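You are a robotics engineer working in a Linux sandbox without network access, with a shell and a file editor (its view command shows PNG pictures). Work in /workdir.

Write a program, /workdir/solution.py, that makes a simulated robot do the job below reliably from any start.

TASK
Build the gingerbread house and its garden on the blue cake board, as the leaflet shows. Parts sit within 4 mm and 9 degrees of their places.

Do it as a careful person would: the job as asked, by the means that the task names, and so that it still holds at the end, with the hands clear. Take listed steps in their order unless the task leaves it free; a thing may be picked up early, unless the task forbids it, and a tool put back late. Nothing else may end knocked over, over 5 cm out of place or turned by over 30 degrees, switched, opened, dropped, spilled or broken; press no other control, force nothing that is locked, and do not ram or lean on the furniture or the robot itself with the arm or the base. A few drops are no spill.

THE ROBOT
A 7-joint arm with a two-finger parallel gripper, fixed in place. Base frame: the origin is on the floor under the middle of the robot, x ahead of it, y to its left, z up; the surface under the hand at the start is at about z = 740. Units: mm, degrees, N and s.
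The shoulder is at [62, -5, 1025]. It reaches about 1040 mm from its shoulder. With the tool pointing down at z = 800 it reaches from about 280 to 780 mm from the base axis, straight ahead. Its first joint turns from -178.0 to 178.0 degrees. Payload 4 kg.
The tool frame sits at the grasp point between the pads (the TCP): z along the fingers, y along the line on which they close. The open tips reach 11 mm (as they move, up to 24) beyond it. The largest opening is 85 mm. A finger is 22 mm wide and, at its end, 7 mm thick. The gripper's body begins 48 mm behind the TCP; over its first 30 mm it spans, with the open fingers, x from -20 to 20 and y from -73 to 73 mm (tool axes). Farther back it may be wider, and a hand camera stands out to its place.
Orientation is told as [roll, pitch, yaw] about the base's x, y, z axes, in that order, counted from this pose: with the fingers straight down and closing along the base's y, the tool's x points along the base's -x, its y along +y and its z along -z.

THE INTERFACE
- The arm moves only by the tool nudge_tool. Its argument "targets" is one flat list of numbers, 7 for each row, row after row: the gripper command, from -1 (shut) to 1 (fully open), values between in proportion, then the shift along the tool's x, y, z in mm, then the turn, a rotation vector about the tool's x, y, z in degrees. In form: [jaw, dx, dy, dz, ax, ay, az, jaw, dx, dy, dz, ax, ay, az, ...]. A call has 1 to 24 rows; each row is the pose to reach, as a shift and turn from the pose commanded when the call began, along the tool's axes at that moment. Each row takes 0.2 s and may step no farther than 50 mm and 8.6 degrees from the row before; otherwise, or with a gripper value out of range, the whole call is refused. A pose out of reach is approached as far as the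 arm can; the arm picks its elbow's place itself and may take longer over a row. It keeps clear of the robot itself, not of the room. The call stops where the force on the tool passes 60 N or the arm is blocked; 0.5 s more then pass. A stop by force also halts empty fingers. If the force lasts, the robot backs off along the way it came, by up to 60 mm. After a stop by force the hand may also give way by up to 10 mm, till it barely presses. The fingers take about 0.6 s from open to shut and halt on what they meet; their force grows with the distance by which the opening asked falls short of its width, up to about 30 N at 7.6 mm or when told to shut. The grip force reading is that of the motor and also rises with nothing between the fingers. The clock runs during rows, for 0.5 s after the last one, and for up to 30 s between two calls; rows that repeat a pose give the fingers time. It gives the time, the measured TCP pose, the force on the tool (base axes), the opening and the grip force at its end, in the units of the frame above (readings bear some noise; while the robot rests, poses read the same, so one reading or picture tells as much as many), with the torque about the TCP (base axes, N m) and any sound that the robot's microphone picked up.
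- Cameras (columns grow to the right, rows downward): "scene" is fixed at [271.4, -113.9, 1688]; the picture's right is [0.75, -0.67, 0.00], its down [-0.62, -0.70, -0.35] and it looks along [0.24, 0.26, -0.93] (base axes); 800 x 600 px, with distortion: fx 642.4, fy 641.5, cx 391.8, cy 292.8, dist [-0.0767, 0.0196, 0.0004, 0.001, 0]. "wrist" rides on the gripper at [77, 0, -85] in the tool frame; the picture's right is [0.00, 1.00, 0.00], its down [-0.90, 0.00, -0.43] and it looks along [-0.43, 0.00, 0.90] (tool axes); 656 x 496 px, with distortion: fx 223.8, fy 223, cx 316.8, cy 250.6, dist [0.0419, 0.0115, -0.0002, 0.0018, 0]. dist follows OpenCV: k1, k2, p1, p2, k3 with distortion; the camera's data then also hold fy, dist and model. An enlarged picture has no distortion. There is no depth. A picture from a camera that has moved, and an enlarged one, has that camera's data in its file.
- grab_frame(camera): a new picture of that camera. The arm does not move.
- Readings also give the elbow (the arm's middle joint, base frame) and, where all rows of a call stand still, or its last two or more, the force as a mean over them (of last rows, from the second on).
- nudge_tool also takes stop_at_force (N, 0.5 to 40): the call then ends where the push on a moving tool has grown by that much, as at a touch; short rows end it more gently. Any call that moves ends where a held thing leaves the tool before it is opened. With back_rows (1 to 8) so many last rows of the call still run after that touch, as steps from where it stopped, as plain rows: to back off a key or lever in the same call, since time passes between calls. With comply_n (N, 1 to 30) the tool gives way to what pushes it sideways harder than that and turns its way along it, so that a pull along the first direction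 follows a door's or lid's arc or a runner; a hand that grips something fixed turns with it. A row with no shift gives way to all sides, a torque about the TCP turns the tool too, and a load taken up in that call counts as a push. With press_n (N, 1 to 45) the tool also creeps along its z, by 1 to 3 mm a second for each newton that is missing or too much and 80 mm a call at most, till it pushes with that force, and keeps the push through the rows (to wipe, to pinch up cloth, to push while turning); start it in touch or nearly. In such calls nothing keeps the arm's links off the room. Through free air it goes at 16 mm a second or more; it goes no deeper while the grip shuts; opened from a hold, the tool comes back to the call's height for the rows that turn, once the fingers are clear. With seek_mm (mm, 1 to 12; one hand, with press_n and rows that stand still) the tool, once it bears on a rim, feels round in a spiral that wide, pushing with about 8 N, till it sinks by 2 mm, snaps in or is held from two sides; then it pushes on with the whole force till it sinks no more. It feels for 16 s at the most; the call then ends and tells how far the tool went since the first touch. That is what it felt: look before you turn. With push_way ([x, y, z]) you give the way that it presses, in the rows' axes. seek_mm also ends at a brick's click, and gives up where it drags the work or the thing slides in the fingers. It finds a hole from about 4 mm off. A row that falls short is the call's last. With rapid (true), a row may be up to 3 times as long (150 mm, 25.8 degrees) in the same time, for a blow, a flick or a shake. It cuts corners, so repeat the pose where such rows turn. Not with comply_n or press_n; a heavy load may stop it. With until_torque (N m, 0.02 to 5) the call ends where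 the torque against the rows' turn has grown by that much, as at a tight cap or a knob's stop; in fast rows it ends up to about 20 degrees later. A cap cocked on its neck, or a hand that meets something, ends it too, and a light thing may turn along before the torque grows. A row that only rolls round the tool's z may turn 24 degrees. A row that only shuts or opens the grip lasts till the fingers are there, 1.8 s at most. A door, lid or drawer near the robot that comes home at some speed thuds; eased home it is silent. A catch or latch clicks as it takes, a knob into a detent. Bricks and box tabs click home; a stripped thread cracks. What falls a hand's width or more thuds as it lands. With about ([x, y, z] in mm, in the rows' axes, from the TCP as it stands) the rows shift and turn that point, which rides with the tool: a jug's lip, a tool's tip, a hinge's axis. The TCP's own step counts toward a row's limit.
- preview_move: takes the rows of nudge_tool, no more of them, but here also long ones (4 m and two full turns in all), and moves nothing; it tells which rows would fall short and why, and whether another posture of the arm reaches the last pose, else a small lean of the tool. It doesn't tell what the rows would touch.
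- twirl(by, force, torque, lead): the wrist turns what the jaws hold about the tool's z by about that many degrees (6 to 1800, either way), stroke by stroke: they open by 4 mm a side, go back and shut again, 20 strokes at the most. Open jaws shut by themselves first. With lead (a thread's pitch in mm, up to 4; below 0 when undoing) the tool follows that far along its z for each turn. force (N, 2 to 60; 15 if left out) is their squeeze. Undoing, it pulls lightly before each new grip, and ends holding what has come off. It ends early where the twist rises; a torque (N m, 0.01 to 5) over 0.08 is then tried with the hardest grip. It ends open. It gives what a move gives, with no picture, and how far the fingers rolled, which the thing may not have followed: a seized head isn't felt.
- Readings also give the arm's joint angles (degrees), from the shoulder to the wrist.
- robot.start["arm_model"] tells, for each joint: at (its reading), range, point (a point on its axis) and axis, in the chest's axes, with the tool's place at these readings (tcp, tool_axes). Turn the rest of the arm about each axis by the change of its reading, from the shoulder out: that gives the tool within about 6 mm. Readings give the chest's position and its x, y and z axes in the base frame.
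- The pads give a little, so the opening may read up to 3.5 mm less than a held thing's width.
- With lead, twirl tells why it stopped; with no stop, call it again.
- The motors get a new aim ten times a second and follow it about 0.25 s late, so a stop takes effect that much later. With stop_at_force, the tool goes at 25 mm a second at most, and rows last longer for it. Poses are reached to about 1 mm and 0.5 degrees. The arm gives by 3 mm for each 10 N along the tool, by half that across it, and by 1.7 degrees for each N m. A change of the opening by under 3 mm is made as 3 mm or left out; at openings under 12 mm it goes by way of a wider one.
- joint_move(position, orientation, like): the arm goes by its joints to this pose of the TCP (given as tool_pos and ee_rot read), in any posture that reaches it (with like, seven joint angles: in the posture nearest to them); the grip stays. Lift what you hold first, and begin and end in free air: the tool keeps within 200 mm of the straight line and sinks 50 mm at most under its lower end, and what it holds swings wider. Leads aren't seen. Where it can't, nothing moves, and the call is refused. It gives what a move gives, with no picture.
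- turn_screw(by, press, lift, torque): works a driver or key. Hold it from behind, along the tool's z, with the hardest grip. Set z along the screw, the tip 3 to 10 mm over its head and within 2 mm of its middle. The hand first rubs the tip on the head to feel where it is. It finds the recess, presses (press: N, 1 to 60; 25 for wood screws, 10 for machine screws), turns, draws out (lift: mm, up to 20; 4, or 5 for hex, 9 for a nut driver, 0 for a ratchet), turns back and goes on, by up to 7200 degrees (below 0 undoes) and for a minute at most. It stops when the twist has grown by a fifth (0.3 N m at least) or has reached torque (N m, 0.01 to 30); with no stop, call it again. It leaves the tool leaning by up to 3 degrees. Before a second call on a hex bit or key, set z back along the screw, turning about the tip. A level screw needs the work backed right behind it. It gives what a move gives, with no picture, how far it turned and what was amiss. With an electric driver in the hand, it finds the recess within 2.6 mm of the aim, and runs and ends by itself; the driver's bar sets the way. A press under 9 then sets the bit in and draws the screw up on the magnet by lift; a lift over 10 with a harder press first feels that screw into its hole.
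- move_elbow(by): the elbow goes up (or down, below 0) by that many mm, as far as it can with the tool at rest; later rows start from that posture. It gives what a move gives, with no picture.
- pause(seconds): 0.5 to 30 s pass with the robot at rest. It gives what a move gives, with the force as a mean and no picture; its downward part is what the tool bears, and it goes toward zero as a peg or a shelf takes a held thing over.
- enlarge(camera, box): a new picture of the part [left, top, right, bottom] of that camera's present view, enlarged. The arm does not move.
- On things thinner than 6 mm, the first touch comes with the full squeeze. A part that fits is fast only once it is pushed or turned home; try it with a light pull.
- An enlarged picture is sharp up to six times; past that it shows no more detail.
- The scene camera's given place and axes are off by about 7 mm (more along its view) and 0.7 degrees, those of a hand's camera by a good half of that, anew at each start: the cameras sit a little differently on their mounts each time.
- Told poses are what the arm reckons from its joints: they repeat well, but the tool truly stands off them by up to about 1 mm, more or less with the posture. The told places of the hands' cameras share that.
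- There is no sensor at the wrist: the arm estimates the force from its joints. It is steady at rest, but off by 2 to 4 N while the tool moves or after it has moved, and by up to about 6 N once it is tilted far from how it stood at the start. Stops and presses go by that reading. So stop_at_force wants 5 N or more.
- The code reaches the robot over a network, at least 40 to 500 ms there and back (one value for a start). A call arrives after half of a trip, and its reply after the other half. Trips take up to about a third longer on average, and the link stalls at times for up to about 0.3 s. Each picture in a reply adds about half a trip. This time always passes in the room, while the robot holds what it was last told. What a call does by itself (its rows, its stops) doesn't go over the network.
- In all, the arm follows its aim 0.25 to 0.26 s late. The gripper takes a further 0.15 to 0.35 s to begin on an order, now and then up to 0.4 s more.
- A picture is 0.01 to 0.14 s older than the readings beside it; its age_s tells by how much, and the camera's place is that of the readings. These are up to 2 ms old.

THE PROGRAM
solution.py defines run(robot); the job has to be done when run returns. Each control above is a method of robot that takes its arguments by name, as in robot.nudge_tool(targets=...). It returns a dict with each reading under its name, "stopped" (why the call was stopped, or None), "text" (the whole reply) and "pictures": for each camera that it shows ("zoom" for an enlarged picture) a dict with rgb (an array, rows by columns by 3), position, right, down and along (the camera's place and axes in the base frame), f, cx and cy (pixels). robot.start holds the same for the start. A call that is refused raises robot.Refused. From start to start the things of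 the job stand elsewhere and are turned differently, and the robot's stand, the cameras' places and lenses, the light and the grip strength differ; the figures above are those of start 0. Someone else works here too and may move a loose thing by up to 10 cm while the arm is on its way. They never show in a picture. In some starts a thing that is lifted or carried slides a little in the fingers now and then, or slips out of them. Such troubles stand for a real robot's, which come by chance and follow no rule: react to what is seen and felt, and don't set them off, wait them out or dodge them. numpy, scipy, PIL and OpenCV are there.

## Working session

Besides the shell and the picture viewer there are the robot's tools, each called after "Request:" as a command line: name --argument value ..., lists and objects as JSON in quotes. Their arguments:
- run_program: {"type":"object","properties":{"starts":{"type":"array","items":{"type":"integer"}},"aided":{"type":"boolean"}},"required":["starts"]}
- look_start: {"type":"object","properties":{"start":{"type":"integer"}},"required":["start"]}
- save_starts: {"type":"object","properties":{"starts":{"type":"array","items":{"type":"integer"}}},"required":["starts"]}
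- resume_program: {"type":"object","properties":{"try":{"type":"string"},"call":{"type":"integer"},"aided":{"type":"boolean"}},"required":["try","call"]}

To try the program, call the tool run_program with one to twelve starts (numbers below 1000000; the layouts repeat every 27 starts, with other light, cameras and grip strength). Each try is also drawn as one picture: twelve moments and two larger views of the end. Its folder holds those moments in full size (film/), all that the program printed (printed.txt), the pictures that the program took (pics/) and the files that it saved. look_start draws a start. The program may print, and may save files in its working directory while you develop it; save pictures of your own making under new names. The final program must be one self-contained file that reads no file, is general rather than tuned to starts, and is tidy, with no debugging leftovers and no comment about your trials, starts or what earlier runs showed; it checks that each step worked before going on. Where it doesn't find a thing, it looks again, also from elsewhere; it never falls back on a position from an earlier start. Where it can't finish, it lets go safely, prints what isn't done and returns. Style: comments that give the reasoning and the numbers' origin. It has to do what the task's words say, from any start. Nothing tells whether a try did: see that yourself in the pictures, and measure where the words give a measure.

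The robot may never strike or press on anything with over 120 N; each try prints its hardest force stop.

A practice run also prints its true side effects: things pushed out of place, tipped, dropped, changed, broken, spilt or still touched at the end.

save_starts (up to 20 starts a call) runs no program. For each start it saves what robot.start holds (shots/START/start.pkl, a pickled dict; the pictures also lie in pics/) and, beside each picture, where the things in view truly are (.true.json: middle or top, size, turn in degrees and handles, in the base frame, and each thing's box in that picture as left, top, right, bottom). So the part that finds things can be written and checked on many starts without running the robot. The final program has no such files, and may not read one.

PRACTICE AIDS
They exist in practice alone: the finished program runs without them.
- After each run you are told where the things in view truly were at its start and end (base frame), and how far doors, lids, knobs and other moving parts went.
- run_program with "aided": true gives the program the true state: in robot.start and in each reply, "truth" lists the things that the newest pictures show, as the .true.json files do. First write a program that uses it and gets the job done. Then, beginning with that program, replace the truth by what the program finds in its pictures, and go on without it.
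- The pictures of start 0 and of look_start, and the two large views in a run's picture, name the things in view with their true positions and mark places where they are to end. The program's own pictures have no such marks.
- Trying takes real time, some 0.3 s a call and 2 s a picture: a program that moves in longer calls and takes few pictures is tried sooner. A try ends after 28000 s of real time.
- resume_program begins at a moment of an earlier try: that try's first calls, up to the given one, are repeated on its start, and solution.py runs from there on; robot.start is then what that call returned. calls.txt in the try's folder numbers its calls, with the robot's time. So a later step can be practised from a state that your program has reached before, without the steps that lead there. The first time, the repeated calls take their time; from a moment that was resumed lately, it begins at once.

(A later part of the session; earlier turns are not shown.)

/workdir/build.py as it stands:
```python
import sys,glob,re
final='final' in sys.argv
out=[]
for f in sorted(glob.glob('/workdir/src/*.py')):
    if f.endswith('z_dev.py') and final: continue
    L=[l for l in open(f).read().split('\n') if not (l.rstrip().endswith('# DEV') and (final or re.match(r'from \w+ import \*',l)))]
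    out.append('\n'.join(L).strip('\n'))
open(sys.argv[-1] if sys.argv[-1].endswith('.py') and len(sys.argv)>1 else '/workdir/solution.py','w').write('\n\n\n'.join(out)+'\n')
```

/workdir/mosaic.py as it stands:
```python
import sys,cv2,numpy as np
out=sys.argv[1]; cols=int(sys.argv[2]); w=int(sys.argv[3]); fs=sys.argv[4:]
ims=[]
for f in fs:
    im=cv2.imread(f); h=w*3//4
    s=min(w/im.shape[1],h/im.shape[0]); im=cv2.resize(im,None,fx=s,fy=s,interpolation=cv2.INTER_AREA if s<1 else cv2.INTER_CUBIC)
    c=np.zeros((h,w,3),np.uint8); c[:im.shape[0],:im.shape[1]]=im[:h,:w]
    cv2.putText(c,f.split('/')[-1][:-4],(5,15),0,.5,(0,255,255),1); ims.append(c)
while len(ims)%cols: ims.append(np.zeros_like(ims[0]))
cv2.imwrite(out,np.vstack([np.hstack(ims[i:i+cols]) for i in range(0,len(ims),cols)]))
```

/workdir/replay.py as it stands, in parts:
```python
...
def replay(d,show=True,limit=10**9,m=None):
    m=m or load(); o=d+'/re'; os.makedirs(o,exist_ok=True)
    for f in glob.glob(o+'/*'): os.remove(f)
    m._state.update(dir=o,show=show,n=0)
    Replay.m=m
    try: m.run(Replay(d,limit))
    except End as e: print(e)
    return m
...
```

```bash
cd /workdir && cat src/f_bench.py src/d_arm.py; cat replay.py; cat dev/rooftest.py
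```

```text
from e_parts import *  # DEV

# ------------------------------------------------------------------ the bench and getting about on it

CLUTTER = 800.0    # the cloths and boxes around the work reach about 60 mm above the table
MARGIN = 12.0      # kept to everything on the way from place to place
CLOSE = (3.3, 7.5)  # mm and degrees: the task's 4 and 9, less what a measurement may be off by


class Relief:
    """The height of whatever is within MARGIN of each spot around the robot."""

    CELL, REACH = 4.0, 1200.0

    def __init__(self, things):
        heights = np.full((int(2 * self.REACH / self.CELL),) * 2, CLUTTER, np.float32)
        for solid, T in things:
            points = apply(T, solid.skin(3 if solid.radius < 200 else 10)[0])
            np.maximum.at(heights, self.cells(points), points[:, 2])
        size = 2 * int(MARGIN / self.CELL) + 1
        self.heights = cv2.dilate(heights, cv2.getStructuringElement(cv2.MORPH_ELLIPSE, (size, size)))

    def cells(self, points):
        k = ((points[..., :2] + self.REACH) / self.CELL).astype(int).clip(0, int(2 * self.REACH / self.CELL) - 1)
        return k[..., 0], k[..., 1]

    def lift(self, poses, points):
        """How far each pose has to go up for its points to clear everything."""
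        p = apply(poses, points)
        return (self.heights[self.cells(p)] + MARGIN - p[..., 2]).max(-1)


def room(points, things):
    """How near each set of points comes to the table or the things, up to 5 mm."""
    gaps = [solid.distance(apply(inv(T), points), 5).min(-1) for solid, T in things]
    return np.min([points[..., 2].min(-1) - TABLE_TOP, *gaps], 0).clip(max=5)


def arch(needs):
    """The lowest heights, one for each need, that meet them all without a dip between."""
    heights = np.array(needs, float)
    for i, j in itertools.combinations(range(len(needs)), 2):
        heights[i:j + 1] = np.maximum(heights[i:j + 1], np.linspace(needs[i], needs[j], j - i + 1))
    return heights


class Bench:
    """Where everything is, and the ways for the hand between it."""

    def __init__(self, arm):
        self.arm = arm
        self.board, self.leaflet = Thing("board", BOARD), Thing("leaflet", LEAFLET)
        self.slotted, self.flat = Thing("slotted holder", SLOTTED), Thing("flat holder", FLAT)
        self.parts = kit(self.slotted, self.flat)
        self.slabs = [self.board, self.slotted, self.flat]
        self.things = [*self.slabs, self.leaflet, *self.parts]
        # The part in the fingers, the grip on it, and its pose in the tool frame: as it
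        # was gripped and as it was last seen.
        self.held, self.grip, self.gripped, self.in_hand = None, None, None, None
        self.trued = False        # a held lollipop's lean has been measured, and it hasn't shifted since

    def around(self, *leaving):
        """The (solid, pose) pairs of the things that have been found, without these."""
        return [(t.solid, t.T) for t in self.things if t.T is not None and t not in (self.held, *leaving)]

    def screens(self, T):
        """What of the hand and its load would stand before the camera with the tool at T."""
        hand = [(fingers(round(max(self.arm.opening, 1))), T)]
        return hand + [(self.held.solid, T @ self.in_hand)] if self.held else hand

    def look(self, points, margin=10):
        view = self.arm.look(points, margin)
        view.screens = self.screens(view.T @ inv(self.arm.camera))
        return view

    def move(self, thing, T):
        """Note a thing's new pose, and take along what rests on it."""
        for part in self.parts:
            if part.base is thing and part.T is not None:
                part.T = T @ inv(thing.T) @ part.T
        thing.T = T

    def in_place(self, part):
        if part is self.held or part.T is None:
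            return False
        return np.all(np.less(part.kind.error(part.T, self.board.T @ part.goal), CLOSE))

    def ground(self, points):
        """These points, let down on the table or on the slab that is under them."""
        points = np.c_[points[:, :2], np.full(len(points), TABLE_TOP)]
        for slab in self.slabs:
            points[slab.under(points), 2] = slab.T[2, 3]
        return points

    def relief(self):
        return Relief(self.around())

    def moving_points(self, opening=None):
        """The surface of the hand and of what it holds, in the tool frame."""
        points = hand_points(round(self.arm.asked if opening is None else opening))
        return np.r_[points, apply(self.in_hand, self.held.solid.skin(5)[0])] if self.held else points

    def route(self, A, joints, B):
        """Poses that lead up from A, over everything and down to B, or None.

        The tool turns as the joints would take it from their angles at A, which keeps the
        last joint within its range. The way bows toward the robot where that saves a climb,
        and is drawn in where the climb takes it out of reach.
        """
        chain, points, relief = self.arm.chain, self.moving_points(), self.relief()
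        q = np.r_[[joints], chain.solve(B)[0]]
        steps = int(max(np.linalg.norm(B[:2, 3] - A[:2, 3]) / 17, np.degrees(np.abs(q[1] - q[0]).max()) / 3.5)) + 1
        share = np.linspace(0, 1, 2 * (steps // 2) + 3)[:, None]
        level = chain.forward(q[0] + share * (q[1] - q[0]))[0]
        level[0], level[-1] = A, B
        line = A[:3, 3] + share * (B[:3, 3] - A[:3, 3])
        ways = []
        for bow in (0, 50, 100):
            poses = level.copy()
            poses[:, :3, 3] = line - unit(line * [1, 1, 0]) * bow * np.sin(np.pi * share)
            for _ in range(2):
                poses[1:-1] = chain.drawn_in(poses[1:-1])
                poses[:, 2, 3] = line[:, 2]
                poses[:, 2, 3] = arch(line[:, 2] + relief.lift(poses, points).clip(0))
            ways.append((poses[:, 2, 3].max() + bow / 2, poses[::2]))
        for _, poses in sorted(ways, key=lambda way: way[0]):
            # A repeated pose keeps the lagging arm from cutting a corner.
            rise = [poses[0]] * 2 if poses[0, 2, 3] > A[2, 3] + 1 else []
            fall = [poses[-1]] * 2 if poses[-1, 2, 3] > B[2, 3] + 1 else []
            path = [*rise, *poses[1:-1], *fall, B]
            if chain.solve(path, roll=180, slack=5)[1].all():
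                return path
        return None

    def way_to(self, T):
        """A route from here to T, if need be by way of a high pose near the robot."""
        arm = self.arm
        path = self.route(arm.T, arm.q, T)
        if path is None:
            bearing = np.degrees(np.arctan2(*(arm.T + T)[1::-1, 3]))
            via = pose(z=bearing) @ pose((450, 0, TABLE_TOP + 300), z=180) @ DOWN
            legs = self.route(arm.T, arm.q, via), self.route(via, arm.chain.solve(via)[0][0], T)
            path = [*legs[0], *legs[1]] if all(legs) else None
        return path

    def travel(self, T):
        path = self.way_to(T)
        if path is None:
            raise Setback("there is no clear way there")
        self.arm.follow(path, 45)
        self.arm.raise_elbow()

    def backdrop(self, T):
        """A pose of the tool near T and turned like it, from which the held lollipop's
        stick is seen before the bare board, with 18 mm of blue all around its end."""
        end = apply(T @ self.in_hand, -STICK * Z)
        back = unit((T @ self.arm.camera)[:3, 3] - end)
        spots = apply(self.board.T, grid(0 * Z, 96, 8, [1]))
        patches = (spots[:, None] + grid(0 * Z, 18.5, 6, [0])).reshape(-1, 3)
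        hidden = [s.hides(apply(inv(P), patches), apply(inv(P), end + 5000 * back), 0) for s, P in self.around()]
        hidden = np.any(hidden, 0).reshape(len(spots), -1).mean(1)
        shifts = np.concatenate([spots + back * height / back[2] - end for height in (65, 95, 125)])
        poses = shifted(np.repeat(T[None], len(shifts), 0), shifts)
        cost = 20 * np.tile(hidden, 3) + np.linalg.norm(shifts, axis=1) / 100
        poses = poses[np.argsort(cost)[:150]]
        fine = (self.relief().lift(poses, self.moving_points()) < 0) & self.arm.chain.solve(poses, roll=170)[1]
        return next(iter(poses[fine]), T)

    def viewpoints(self, target, distance):
        """Clear, reachable tool poses that have the target this far from the camera, in the
        part of the picture that the fingers leave free."""
        poses = []
        for yaw, pitch, aside, up in itertools.product(range(0, 360, 20), (-20, 0, 20), (-25, 0, 25), (10, 25)):
            T = pose(z=yaw) @ DOWN @ pose(y=pitch)
            C = T @ self.arm.camera
            poses.append(shifted(T, target - apply(C @ pose(x=up, y=aside), distance * Z)))
        poses = np.array(poses)
        poses = poses[(self.relief().lift(poses, self.moving_points()) < 0) & (self.arm.chain.stretch(poses) < -15)]
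        q, reached = self.arm.chain.solve(poses) if len(poses) else (np.zeros((0, 7)), [])
        return poses[reached], q[reached]

    def tour(self, points, count, leaving=(), earlier=(), turning=False, face=None):
        """Look at these points from so many sides, each one well apart from those before.
        With turning, the tool's headings are well apart too. face is the normal of a
        plate, which tells little when seen edge on, and is best seen from outside the house."""
        centre = (points.min(0) + points.max(0)) / 2
        distance = max(165.0, 1.3 * np.linalg.norm(points - centre, axis=1).max())
        options = [self.viewpoints(centre, distance + more) for more in (0, 70)]
        poses, q = (np.concatenate(c) for c in zip(*options))
        cameras = poses @ self.arm.camera
        ways = cameras[:, :3, 3] - centre
        own = np.linalg.norm(ways, axis=1) / 100 + ((angle(ways, Z) - 27) / 15) ** 2
        # The arm follows badly with its elbow nearly shut or its wrist nearly straight. Once it
        # has balked, some chance comes into the choice, so that the same pose isn't tried again.
        elbow, wrist = np.degrees(np.abs(q[:, [3, 5]])).T
        own += ((elbow - 120).clip(0) / 8) ** 2 + ((25 - wrist).clip(0) / 12) ** 2
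        own += min(self.arm.balks, 3) * np.random.default_rng(self.arm.balks).random(len(own))
        if face is not None:
            outward = (centre - (self.board.T @ HOUSE)[:3, 3]) @ face
            own += ((0.6 - np.abs(unit(ways) @ face)).clip(0) / 0.15) ** 2
            own += 2 * (ways @ face * outward < 0) * (abs(outward) < 50)
        probes = points[np.random.default_rng(0).permutation(len(points))[:40]]
        others, views = self.around(*leaving), []
        for _ in range(count):
            cost = own + 0.5 * np.abs(q - self.arm.q).max(1)
            for view in [*earlier, *views]:
                cost += ((45 - angle(ways, view.eye - centre)).clip(0) / 15) ** 2
                cost += turning * ((75 - angle(cameras[:, :3, 0], view.T[:3, 0])).clip(0) / 15) ** 2
            best = np.argsort(cost)[:25]
            for i in best:
                view = View(self.arm.lens, cameras[i], screens=self.screens(poses[i]))
                cost[i] += 8 * (1 - view.sees(probes, others).mean())
            for i in best[np.argsort(cost[best])][:8]:
                if self.way_to(poses[i]):
                    self.travel(poses[i])
                    views.append(self.look(points))
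                    break
        if not views:
            raise Setback("there is no place to look from")
        return views
from c_vision import *  # DEV

# ------------------------------------------------------------------ the arm

DOWN = pose(y=180)     # the tool's axes when its told orientation is zero


class Setback(Exception):
    """A step didn't go as planned; the job can go on after another look."""


# A fit or a search that has nothing to work on fails in the arithmetic, which is a setback too.
TROUBLE = (Setback, ValueError, IndexError, cv2.error)


class Chain:
    """The arm's kinematics, from the model that the robot gives at the start."""

    def __init__(self, start):
        model = start["arm_model"]
        chest = np.eye(4)
        chest[:3, :3], chest[:3, 3] = np.transpose(start["chest axes"]), start["chest position"]
        self.at = np.radians(model["at"])
        # Some room is kept to each limit, as the robot picks its elbow's place itself.
        self.low, self.high = (np.radians(model["range"]) + np.radians([8, -8])).T
        self.axes, self.points = unit(np.array(model["axis"]) @ chest[:3, :3].T), apply(chest, model["point"])
        self.tool = np.eye(4)
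        self.tool[:3, :3] = Rotation.from_matrix(chest[:3, :3] @ np.transpose(model["tool_axes"])).as_matrix()
        self.tool[:3, 3] = apply(chest, model["tcp"])
        self.shoulder = np.r_[self.points[0, :2], self.points[1, 2]]
        self.crossers = np.array([np.cross(np.eye(3), axis) for axis in self.axes])

    def forward(self, q):
        """For rows of joint angles: the tool's poses, and each joint's axis and a point on it."""
        R, t = np.tile(np.eye(3), (len(q), 1, 1)), np.zeros((len(q), 3))
        axes, points = np.empty((2, len(q), 7, 3))
        for j, K in enumerate(self.crossers):
            axes[:, j], points[:, j] = R @ self.axes[j], R @ self.points[j] + t
            turn = (q[:, j] - self.at[j])[:, None, None]
            R = R @ (np.eye(3) + np.sin(turn) * K + (1 - np.cos(turn)) * (K @ K))
            t = points[:, j] - R @ self.points[j]
        T = np.tile(np.eye(4), (len(q), 1, 1))
        T[:, :3, :3], T[:, :3, 3] = R @ self.tool[:3, :3], R @ self.tool[:3, 3] + t
        return T, axes, points

    def stretch(self, T):
        """How far beyond its range each pose takes the wrist: within 728 mm of the
        shoulder (the straight arm has 735) and 250 mm clear of the robot's axis."""
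        wrist = T[..., :3, 3] - WRIST_LENGTH * T[..., :3, 2]
        return np.maximum(np.linalg.norm(wrist - self.shoulder, axis=-1) - 728,
                          250 - np.linalg.norm(wrist[..., :2], axis=-1))

    def drawn_in(self, T):
        """The poses, moved level toward the robot as far as it takes to reach them easily."""
        wrist = T[..., :3, 3] - WRIST_LENGTH * T[..., :3, 2] - self.shoulder
        most = np.sqrt((715 ** 2 - wrist[..., 2:] ** 2).clip(0))
        out = wrist * [1, 1, 0]
        return shifted(T, -unit(out) * (np.linalg.norm(out, axis=-1, keepdims=True) - most).clip(0))

    def solve(self, T, roll=150, slack=0):
        """Joint angles with the elbow up for each pose, and whether they reach it with
        the last joint within roll degrees of its middle and the wrist within slack of its range."""
        T = np.reshape(T, (-1, 4, 4))
        wrist = T[:, :3, 3] - WRIST_LENGTH * T[:, :3, 2] - self.shoulder
        q = np.tile(np.radians([0, 35, 0, 75, 0, 70, 0]), (len(T), 1))
        q[:, 0] = np.arctan2(wrist[:, 1], wrist[:, 0])
        for k in range(30):
            F, axes, points = self.forward(q)
            if k == 0:
                D = np.swapaxes(F[:, :3, :3], 1, 2) @ T[:, :3, :3]
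                q[:, 6] = -np.arctan2(D[:, 1, 0] - D[:, 0, 1], D[:, 0, 0] + D[:, 1, 1])
                continue
            # 300 mm of shift weigh as much as a radian of turn.
            turn = Rotation.from_matrix(T[:, :3, :3] @ np.swapaxes(F[:, :3, :3], 1, 2)).as_rotvec()
            error = np.c_[(T[:, :3, 3] - F[:, :3, 3]) / 300, turn][..., None]
            J = np.concatenate([np.cross(axes, F[:, None, :3, 3] - points) / 300, axes], 2)
            drift = np.zeros((len(T), 7, 1))
            drift[:, 2, 0] = -0.3 * q[:, 2] * (k < 22)
            Jt = np.swapaxes(J, 1, 2)
            step = (drift + J @ np.linalg.solve(Jt @ J + 1e-3 * np.eye(6), error - Jt @ drift))[..., 0]
            q += step * np.minimum(1, 0.4 / np.abs(step).max(1, keepdims=True).clip(1e-9))
            q[:, :6] = q[:, :6].clip(self.low[:6], self.high[:6])
            q[:, 6] = (q[:, 6] + np.pi) % (2 * np.pi) - np.pi
        reached = np.linalg.norm(error[..., 0], axis=1) * 300 < 1 + slack
        return q, reached & (np.abs(q[:, 6]) < np.radians(roll)) & (self.stretch(T) < slack)


class Arm:
    """The robot's controls, and what it last told of itself."""

    def __init__(self, robot):
        self.robot, self.chain = robot, Chain(robot.start)
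        self.note(robot.start)
        self.asked = min(85.0, self.opening)
        self.lens = robot.start["pictures"]["wrist"]
        self.told_camera = inv(self.T) @ camera_pose(self.lens)
        self.mount, self.cast = np.eye(4), np.zeros(2)
        self.balks = 0            # how often the arm itself couldn't follow a path
        self.cramped = False      # it is still in the posture in which it couldn't

    @property
    def camera(self):
        """The hand camera's true pose in the tool frame."""
        return self.told_camera @ self.mount

    def note(self, reply, aim=None):
        """Keep the readings, and the commanded pose from which the next rows will count.

        The tool ends about 0.3 mm and 0.15 degrees off that pose, at random. Chasing this
        error only makes the arm hunt, so within three times as much the reading corrects
        the aim by a small share only. After a stop, the reading is all there is to go by.
        """
        roll, pitch, yaw = reply["ee_rot"]
        self.T = pose(reply["tool_pos"], roll, pitch, yaw) @ DOWN
        self.q = np.radians(reply["joint angles"])
        self.opening, self.squeeze = reply["opening"], reply["grasp_force"]
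        self.stopped = reply.get("stopped")
        self.aim = self.T
        if aim is not None and not self.stopped:
            usual, kept = np.repeat([0.9, 0.45], 3), np.repeat([0.8, 0.93], 3)
            self.aim = self.T @ twist(untwist(inv(self.T) @ aim).clip(-usual, usual) * kept)
        log("   arm", reply, None if aim is None else untwist(inv(aim) @ self.T))  # DEV

    def call(self, control, **arguments):
        try:
            return getattr(self.robot, control)(**arguments)
        except self.robot.Refused as refusal:
            raise Setback(f"{control} was refused: {refusal}") from refusal

    def send(self, poses, **options):
        rows = [[2 * self.asked / 85 - 1, *untwist(inv(self.aim) @ T)] for T in poses]
        self.note(self.call("nudge_tool", targets=np.ravel(rows).tolist(), **options), poses[-1])

    def follow(self, path, stride=40, **options):
        """Go through the poses in straight lines, at most stride mm and 7.5 degrees a row."""
        poses = [self.aim]
        for B in path:
            A = poses[-1]
            distance, turn = apart(A, B)
            rows = int(max(distance / stride, turn / 7.5)) + 1
            poses += [between(A, B, (k + 1) / rows) for k in range(rows)]
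        # The first and last steps are halved, so as not to jolt what is held.
        poses[0] = between(poses[0], poses[1], 0.5)
        poses[-1:] = [between(poses[-2], poses[-1], 0.7), poses[-1], poses[-1]]
        for batch in np.array_split(poses, -(-len(poses) // 24)):
            self.send(batch, **options)
            if self.stopped and "blocked" not in self.stopped:
                raise Setback(f"the arm was stopped: {self.stopped}")
            distance, turn = apart(self.T, batch[-1])
            if self.stopped or distance > 8 or turn > 1.5:
                self.balks, self.cramped = self.balks + 1, True
                raise Setback(f"the arm fell short of its aim: {self.stopped or 'no reason given'}")

    def raise_elbow(self):
        """Over many moves the elbow drifts to one side, which uses up the joints' range."""
        if abs(np.degrees(self.q[2])) > 30:
            with contextlib.suppress(Setback):
                self.note(self.call("move_elbow", by=200), self.aim)

    def unwind(self, T):
        """If the arm is cramped or wound far from its plain posture, go to T by the joints to end
        in that posture. For free air only. If that is refused, the arm works as it is."""
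        plain = self.chain.solve([self.T, T])[0]
        if self.cramped or np.degrees(np.abs(self.q - plain[0])[:6].max()) > 45:
            self.cramped = False
            angles = Rotation.from_matrix((T @ DOWN)[:3, :3]).as_euler("xyz", degrees=True)
            with contextlib.suppress(Setback):
                self.note(self.call("joint_move", position=T[:3, 3].tolist(), orientation=angles.tolist(),
                                    like=np.degrees(plain[1]).tolist()))

    def jaw(self, opening):
        self.asked = float(np.clip(opening, 0, 85))
        self.send([self.aim])

    def pinch(self, width, shortfalls, firm):
        """Close on a thing of this width with 2 to 5 N; False if it isn't what was expected.

        The pads' give keeps the squeeze that low while the opening asked lies 0.7 to 1 mm under
        the width. Beyond that come 20 N, which snap gingerbread, so the ask goes down in small
        steps. Changes of under 3 mm aren't made as asked, so each try starts from the open hand.
        """
        wide = self.asked
        for short in shortfalls:
            self.jaw(width - short)
            log("pinch", width, short, self.opening, self.squeeze)  # DEV
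            if self.squeeze > (1.2 if short == shortfalls[-1] else firm):
                return abs(self.opening - width) < 2
            self.jaw(wide)
        return False

    def look(self, points, margin):
        """An enlarged hand picture of the part of the view that holds these points."""
        lens = self.lens
        p = apply(inv(self.T @ self.camera), points)
        p = p[:, :2] / p[:, 2:].clip(20)
        p *= 1 + lens["dist"][0] * np.sum(p ** 2, 1, keepdims=True).clip(0, 3)
        uv = p * lens["f"] + (lens["cx"], lens["cy"])
        size = np.array(lens["rgb"].shape[1::-1])
        low, high = (uv.min(0) - margin).clip(0, size), (uv.max(0) + margin).clip(0, size)
        half = size / 2 * np.clip(((high - low) / size).max(), 1 / 5, 1)
        middle = ((low + high) / 2).clip(half, size - half)
        box = np.r_[middle - half, middle + half].round().astype(int)
        picture = self.call("enlarge", camera="wrist", box=box.tolist())["pictures"]["zoom"]
        view = View(picture, camera_pose(picture) @ self.mount, self.cast)
        record(view, picture, self)  # DEV
        return view
import sys,pickle,os,glob,subprocess,importlib.util,traceback,json,numpy as np
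def load():
    p='/tmp/sol_%d.py'%os.getpid(); subprocess.run(['python','/workdir/build.py',p]); sp=importlib.util.spec_from_file_location('sol',p); m=importlib.util.module_from_spec(sp); sp.loader.exec_module(m); return m
class End(BaseException): pass
class Replay:
    replay=True
    class Refused(Exception): pass
    def __init__(s,d,limit=10**9):
        s.f=open(d+'/tape.txt'); s.n=0; s.limit=limit
        s.pics=sorted(glob.glob(d+'/pics/*.png'),key=lambda p:int(os.path.basename(p).split('_')[0]))
        s.start=s.fill(json.loads(s.f.readline()))
    def fill(s,r):
        import cv2
        for cam,p in (r.get('pictures') or {}).items():
            f=next((f for f in s.pics if f.endswith('_'+cam+'.png')),None)
            if f is None: raise End('pictures ended')
            s.pics.remove(f)
            for k in ('position','right','down','along','dist'):
                if k in p: p[k]=np.array(p[k])
            p['rgb']=np.ascontiguousarray(cv2.imread(f)[...,::-1])
        return r
    def __getattr__(s,name):
        def call(**kw):
            l=s.f.readline()
            if not l: raise End('tape ended')
            n,r=json.loads(l)
            s.n+=1
            if s.n>s.limit: raise End('limit')
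            if n!=name: raise End('diverged at call %d: %s vs %s'%(s.n,name,n))
            if isinstance(r,str): raise s.Refused(r)
            s.m._state['truth']=r.get('truth') or s.m._state.get('truth')
            return s.fill(r)
        return call
def truth(start):
    th=[]
    for c in ('scene','wrist'):
        for t in json.load(open(f'/workdir/shots/{start%27}/pics/000_{c}.true.json'))['things']:
            if not any(u['name']==t['name'] and u['centre']==t['centre'] for u in th): th.append(t)
    return th
def replay(d,show=True,limit=10**9,m=None):
    m=m or load(); o=d+'/re'; os.makedirs(o,exist_ok=True)
    for f in glob.glob(o+'/*'): os.remove(f)
    m._state.update(dir=o,show=show,n=0)
    Replay.m=m
    try: m.run(Replay(d,limit))
    except End as e: print(e)
    return m
if __name__=='__main__': replay(sys.argv[1].rstrip('/'),limit=int(sys.argv[2]) if len(sys.argv)>2 else 10**9)
import sys; sys.path.insert(0,'/workdir/dev')
from plantest import *
def rest(b,p,rng,k):
    """an upside-down pose resting on whatever is there"""
    S=[m.pose((0,0,25.3),x=180),*p.kind.stances[1:]][k]
    skin=p.solid.skin(4)[0]
    while True:
        a,c=b.flat.T@p.rest,b.board.T@m.HOUSE
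        xy=a[:3,3]+rng.random()*(c[:3,3]-a[:3,3])+rng.normal(size=3)*25
        T=m.pose((*xy[:2],740),z=rng.random()*360)@S
        for dz in np.arange(0,15,.5):
            if m.room(m.apply(m.shifted(T,dz*m.Z),skin),b.around(p))>=-0.3: return m.shifted(T,dz*m.Z)
for n in sys.argv[1:]:
    B,by=load_state(n); b=B.bench; P=B.planner; rng=np.random.default_rng(int(n))
    for q in b.parts[:5]: q.T,q.base=b.board.T@q.goal,b.board
    p=b.parts[5]; out=[]; t0=time.time(); p.base=None
    for k in (0,1,1,1,2):
        p.T=rest(b,p,rng,k); s='%d:'%k
        for _ in range(5):
            if b.in_place(p): break
            mv=P.plan(p); tag=''
            if not mv: mv=P.aside(p); tag='a'
            if not mv: s+='FAIL'; break
            s+='%s%.0f/w%.0f'%(tag,mv.cost,mv.grip.width)+('' if mv.base is b.board else '>')
            p.T=mv.base.T@mv.place
        out.append(s)
    print('%3s'%n,'  '.join(out),' %.0fs'%(time.time()-t0),flush=True)
```

```bash
cd /workdir && ls runs/063_start1018/pics/*.png | sed -n 50,58p; cat dev/plantest.py | head -40; sed -n 1,147p src/b_models.py
```

```text
runs/063_start1018/pics/181_zoom.png
runs/063_start1018/pics/186_zoom.png
runs/063_start1018/pics/189_zoom.png
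runs/063_start1018/pics/192_zoom.png
runs/063_start1018/pics/194_zoom.png
runs/063_start1018/pics/197_zoom.png
runs/063_start1018/pics/199_zoom.png
runs/063_start1018/pics/201_zoom.png
runs/063_start1018/pics/203_zoom.png
import sys,time,re; sys.path.insert(0,'/workdir')
from replay import *
m=load(); m._state['dir']='/tmp'
class Fake:
    Refused=Exception
    def __init__(s,n): s.start=pickle.load(open(f'/workdir/shots/{n}/start.pkl','rb'))
def load_state(name):
    B=m.Builder(Fake(int(re.match(r'\d+',name)[0]))); b=B.bench
    st=pickle.load(open(f'/workdir/dev/state{name}.pkl','rb')); by={t.name:t for t in b.things}
    for t in b.things: t.T,t.base=st[t.name][0],by.get(st[t.name][1])
    return B,by
def test(n):
    B,by=load_state(n); b=B.bench; P=B.planner; out=[]; t0=time.time()
    for p in b.parts:
        s=''
        for k in range(4):
            if p.T is None: s+='LOST'; break
            if b.in_place(p): break
            if p.base is p.holder and p.kind.flat: s='.'; break
            mv=P.plan(p); c=mv.cost; o=P.hindrance(p,c)
            if o:
                mv=P.aside(o); o.T=mv.base.T@mv.place; s+='(%s%.0f)'%(o.name[:3],mv.cost); continue
            if not mv: s+='FAIL'; break
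            s+='%.0f'%c+('s' if mv.grip.width==4 else '')+('' if mv.base is b.board else '>')
            p.T=mv.base.T@mv.place
        out.append(s); p.T,p.base=b.board.T@p.goal,b.board
    print('%3s'%n,' '.join('%3s'%o for o in out),' %.0fs'%(time.time()-t0),flush=True)
if __name__=='__main__':
    for n in sys.argv[1:]: test(n)
from a_geom import *  # DEV

# ------------------------------------------------------------------ the hand

PAD = 7.0          # a finger's thickness at its end
LINK = 57.1        # the length of the links on which a finger swings


def tip(opening):
    """How far the finger tips reach past the TCP: 11 mm when open, 24 when shut."""
    return 0.94 * np.sqrt(LINK ** 2 - (opening / 2 - 5.2) ** 2) - 29.6


def link(a, b, radius):
    """The outline of a bar with round ends."""
    way = np.degrees(np.arctan2(b[1] - a[1], b[0] - a[0]))
    return arc(a, radius, way + 90, way + 270, 4) + arc(b, radius, way - 90, way + 90, 4)


@lru_cache(maxsize=None)
def fingers(opening):
    """Both fingers with their four-bar linkages, in the tool frame."""
    y, z = opening / 2, tip(opening)
    swing = 33.4 - np.degrees(np.arcsin((y - 5.2) / LINK))
    knee = arc((30.6, -83.1), 31.8, swing, swing, 1)[0]
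    pad = [(-11, z - 37.5), (11, z - 37.5), *arc((7, z - 4), 4, 0, 90, 3), *arc((-7, z - 4), 4, 90, 180, 3)]
    back = [(y + 5, z - 5), (y + 13, z - 5), (y + 15, z - 36), (y + 27, z - 45), (y + 25, z - 56), (y + 5, z - 46)]
    bars = ((back, 7.5), (link((y + 7.8, z - 44.4), (12.7, -76.6), 6.5), 18.5),
            (link((y + 25.7, z - 50.9), knee, 6.5), 13.5), (link(knee, (30.6, -83.1), 8), 13.5))
    shapes = []
    for side in (-1, 1):
        shapes.append(Shape(pad, PAD / 2, None, pose((0, side * (y + PAD / 2), 0))))
        shapes += [Shape(outline, half, None, pose(z=90 * side)) for outline, half in bars]
    return Solid(shapes)


# The gripper's base, the wrist, the hand camera and the module behind it.
WRIST = Solid([
    Shape([(0, -66), (20, -66), (39, -80), (39, -145), (48, -150), (48, -330), (0, -330)], None, None),
    block(35, 103, -20, 20, -125, -76, None),
    block(35, 80, -48, 48, -175, -140, None),
])
WRIST_LENGTH = 310     # from the TCP to the middle of the wrist
CAMERA = (77, 0, -85)


@lru_cache(maxsize=None)
def finger_tips(opening):
    """Points on the rims of the pads' ends."""
    rim = [*arc((7, -4), 4, 0, 90, 2), (3.5, 0), (0, 0), (11, -9), (11, -14), (11, -19)]
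    return np.array([(sx * x, sy * (opening / 2 + y), tip(opening) + z)
                     for x, z in rim for y in (0, PAD / 2, PAD) for sx in (-1, 1) for sy in (-1, 1)])


@lru_cache(maxsize=None)
def hand_points(opening):
    return np.r_[fingers(opening).skin(5)[0], WRIST.skin(12)[0]]


# ------------------------------------------------------------------ the kit
# Sizes are those of the kit's parts. A plate's frame is at the middle of its foot,
# with z up and y through its thickness.

THICK = 7.0
TABLE_TOP = 740.0
SOCKET_TOP = 14.4


def plate(right, colour="ginger"):
    return Solid([Shape(mirrored(right), THICK / 2, colour)])


def rails(at, half, colour):
    """Two chamfered rails that leave 0.55 mm on each side of a plate."""
    profile = [(4.05, 0), (7.6, 0), (7.6, 9.3), (5.5, 9.3), (4.05, 7.5)]
    return [Shape(profile, half, colour, at @ pose(z=turn)) for turn in (90, -90)]


def stops(at, x):
    """The two blocks that close a slot's ends."""
    return [block(x, x + 2.35, -7.55, 7.55, 0, 7.4, "white").moved(at @ pose(z=turn)) for turn in (0, 180)]


def socket(at, colour):
    return [Shape([(2.8, 0), (7.7, 0), (6.5, SOCKET_TOP), (3.9, SOCKET_TOP), (2.8, 10.7)], None, colour, at)]


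# Places on the board: its frame is at the middle of its top, y from the garden to the house.
HOUSE = pose((0, 52, 0))
FRONT, BACK = (HOUSE @ pose((0, y, 0)) for y in (-39, 39))
WALLS = [HOUSE @ pose((x, 0, 0), z=90) for x in (-44, 44)]
TREE = pose((-88, -32, 0))
FIGURE_SLOT = pose((82, -30, 0))
FENCE_SLOTS = [pose((x, -98, 0)) for x in (-72, 72)]
SOCKETS = [pose((x, -58, 0)) for x in (-24, 24)]

BOARD_THICK = 14.0
BOARD_TOP = TABLE_TOP + BOARD_THICK
# The slab's rim is rounded, so that its upper edge shows 1.7 mm under the top.
BOARD = Solid([block(-129.7, 129.7, -117.2, 117.2, -BOARD_THICK, -1.7, "blue"),
               block(-127, 127, -114.5, 114.5, -2, 0, "edgeless")] + sum(
    [rails(at, 32.9, "white") + stops(at, 52.4) for at in (FRONT, BACK)]
    + [rails(at, 24.8, "white") for at in WALLS]
    + [rails(TREE @ pose((x, 0, 0)), 10.35, "white") for x in (-18.55, 18.55)] + [stops(TREE, 30.4)]
    + [rails(FIGURE_SLOT, 18.7, "white") + stops(FIGURE_SLOT, 20.3)]
    + [rails(at, 31.9, "white") + stops(at, 33.4) for at in FENCE_SLOTS]
    + [socket(at, "white") for at in SOCKETS], []))

# The two holders: frames at the middle of their tops, x along their length.
HOLDER_THICK = 10.0
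HOLDER_SLAB = block(-162.5, 162.5, -67.5, 67.5, -HOLDER_THICK, 0, "wood")
SLOTS = [pose((45 * k, 0, 0), z=90) for k in range(-3, 4)]
FENCE_RESTS = [pose((x, 0, 0), z=90) for x in (-140, -98)]
ROOF_RESTS = [pose((x, 0, 0)) for x in (-35, 57)]
STICK_RESTS = [pose((135, y, 0)) for y in (-46, 46)]
SLOTTED = Solid([HOLDER_SLAB] + sum([rails(at, 32, "wood") for at in SLOTS], []))
FLAT = Solid([HOLDER_SLAB] + sum([rails(at, 30, "wood") for at in FENCE_RESTS]
                                 + [socket(at, "wood") for at in STICK_RESTS], []))

# The room that the leaflet takes up: an A3 card that leans back by 27 degrees on its stand.
# Its frame is at the middle of its lower edge, y away from the reader.
LEAFLET = Solid([Shape([(-3, 0), (195, 0), (140, 272), (130, 272)], 218, None, pose(z=90))])

GABLE = [(50, 0), (50, 48.4), (59.2, 55.0), (66.5, 64.3), (62.8, 66.7), (57.3, 61.2), (0, 106)]
TIERS = [(29, 0), (29, 11.5), (19.6, 28.2), (24.3, 28.2), (14.7, 47.4), (18.8, 47.4)]
PITCH = 38.0       # of the gables' slopes
STICK = 57.0       # from the middle of a lollipop's head to the end of its stick

WINDOW = plate(GABLE)
DOOR = plate(arc((0, 34.2), 13.1, 90, 0, 6) + [(13.1, 0)] + GABLE)
SIDE = plate([(34.5, 0), (34.5, 62)])
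FORKED = plate(TIERS + [(9.8, 66), (6.1, 66), (4.15, 62.4), (4.15, 34), (0, 34)], "green")
POINTED = plate([(0, 35.7), (4.15, 35.7), (4.15, 3.6), (6.1, 0)] + TIERS + [(0.3, 86)], "green")
FIGURE = plate([(0, 19), (5.4, 0), (18.9, 0), (18.9, 11), (11, 29), (11, 36)] + arc((20.3, 40.7), 4.7, -90, 90, 6)
               + [(5, 47.5)] + arc((0, 56.8), 11, -50, 90, 8))
FENCE = plate([(32, 0), (32, 26.4), (24, 33.2), (16, 26.4), (8, 33.2), (0, 26.4)])
ROOF = Solid([block(-34.6, 34.6, -54, 54, 0, THICK, "ginger"),
              Shape([(0, 7), (8.9, 7), (8.7, 19), (7.4, 22.5), (4.5, 25.3), (0, 25.3)], None, "red")])
CHIMNEY = Solid([Shape(mirrored([(0, 12.3), (15.9, 0), (15.9, 33.3)]), 10.9, "ginger"),
                 block(-16.2, 16.2, -11.2, 11.2, 33.3, 36.5, "white")])


def lollipop(colour):
    """Its frame is at the middle of the head, with the stick along -z."""
    band = Shape([(0, -2.6), (11, -2.6), (11, 2.6), (0, 2.6)], None, colour)
    stick = Shape([(0, -STICK), (2, -STICK), (2, -9), (0, -9)], None, "white")
    return Solid([Ball(10.1, colour), band, stick])
```

```bash
cd /workdir && python mosaic.py /tmp/m.jpg 2 640 $(ls runs/063_start1018/pics/*zoom.png | sed -n 47,52p)
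```

```text
(no output)
```

View /tmp/m.jpg

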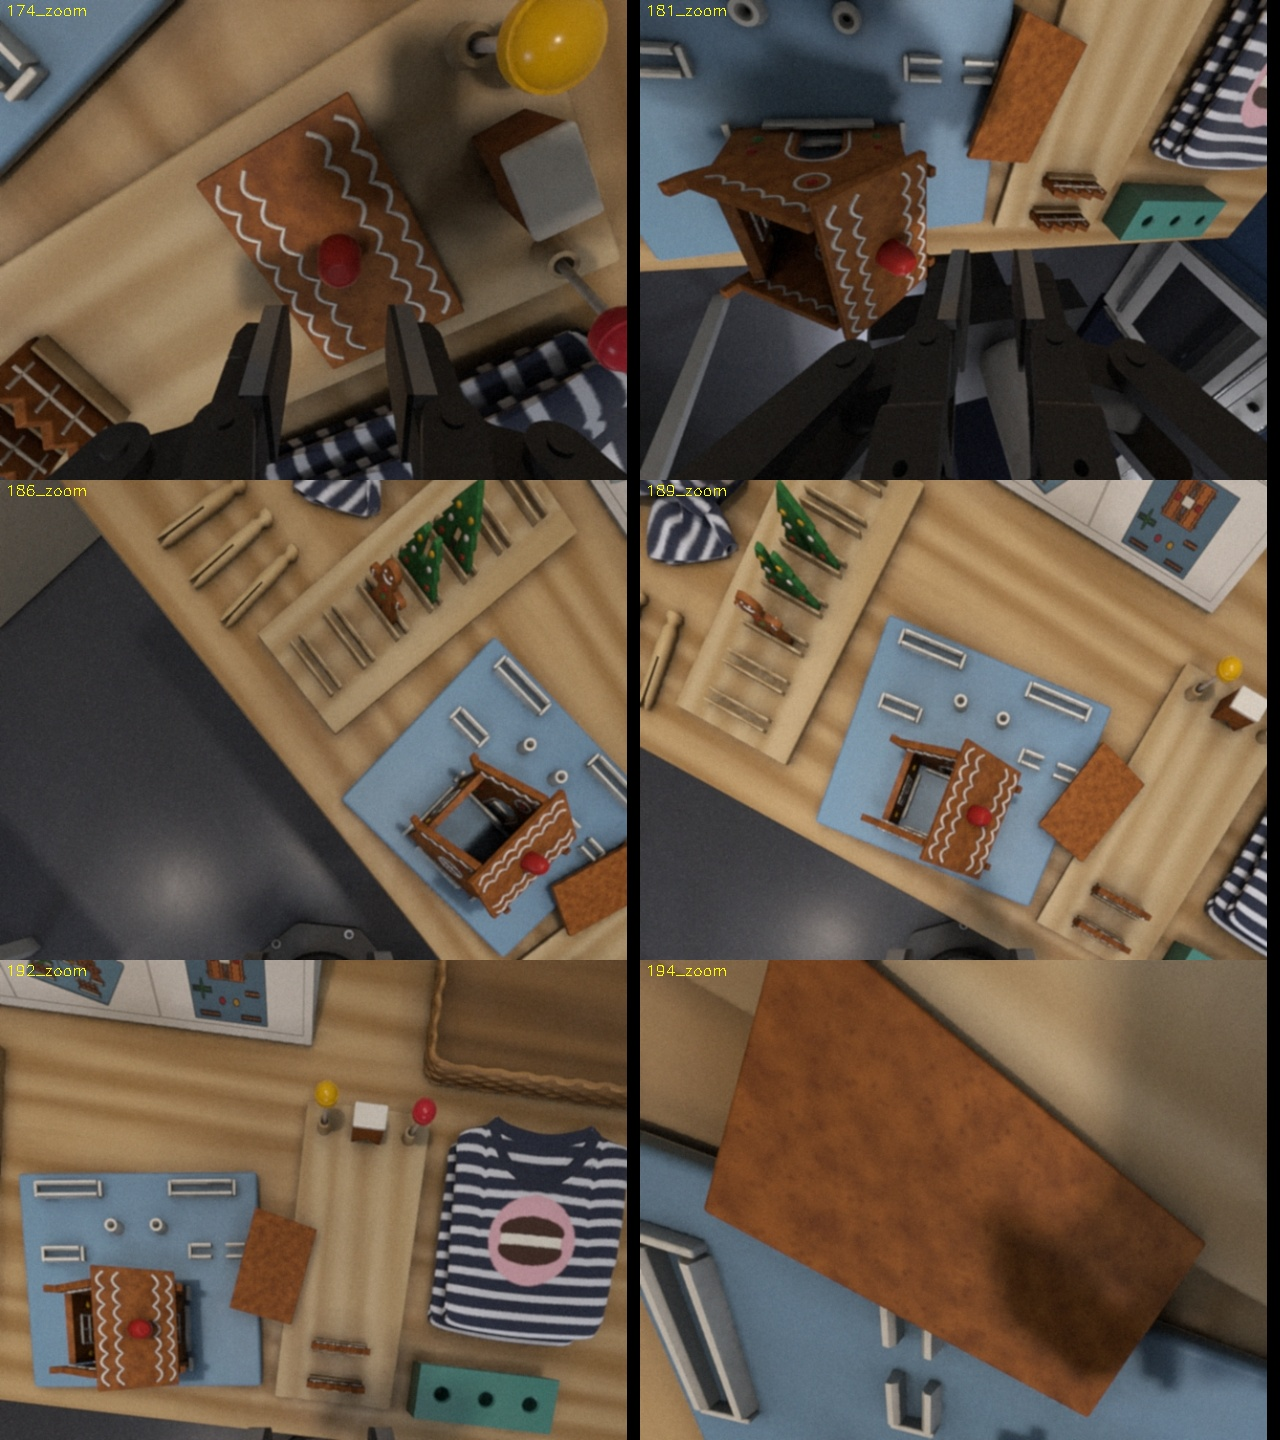

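```bash
cd /workdir && cat > dev/dbg1.py <<'E'
import sys,time; sys.path.insert(0,'/workdir')
from replay import *
m=replay('runs/063_start1018',show=False,limit=198)
B=m._state['builder']; b=B.bench
pickle.dump({t.name:(t.T,t.base and t.base.name) for t in b.things},open('/workdir/dev/state1018u.pkl','wb'))
print(b.parts[5].T)
E
time python dev/dbg1.py 2>&1 | tail -8; ls shots | head -50 | tr '\n' ' '; ls dev
```

```text
right roof: no grip can move the right roof
right roof: no grip can move the right roof
right roof: no grip can move the right roof
limit
[[  0.1484878    0.98788017   0.0452123  491.36090431]
 [  0.95149651  -0.15517737   0.26565837 114.2231528 ]
 [  0.26945456   0.00357232  -0.96300648 764.93780339]
 [  0.           0.           0.           1.        ]]
0 1 10 11 12 13 14 15 16 17 18 19 2 20 21 22 23 24 25 26 3 4 5 6 7 8 9 aim.py
at.sh
bias.py
boardfit.py
boardfit2.py
boardfit3.py
boardopt.py
boardz.py
cal.pkl
cal2.pkl
cmp.py
colours.py
data.py
dbg1.py
ds.py
dumpholds.py
dumpstate.py
dumpviews.py
ed.py
endcheck.py
entries.py
findb.py
hold.py
holdtest.py
hov.py
inspect_solution.py
kin.py
landings.py
lolli.py
lolli2.py
mem.py
partfit.py
partopt.py
pinches.py
plantest.py
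pmodels.py
poses16.pkl
probe_solution.py
pw.py
rect.py
rooftest.py
scenecal16.pkl
shapes.py
state0.pkl
state1.pkl
state10.pkl
state1018u.pkl
state12.pkl
state13.pkl
state14.pkl
state15.pkl
state17.pkl
state17b.pkl
state18.pkl
state2.pkl
state20.pkl
state20b.pkl
state22.pkl
state24.pkl
state3.pkl
state4.pkl
state5.pkl
state7.pkl
state8.pkl
state9.pkl
stud.py
stud2.py
sum.py
tools.py
unused.py
why.py
why2.py
xbase.py
xtra.py
real	1m22.382s
user	1m41.069s
sys	0m0.521s
```

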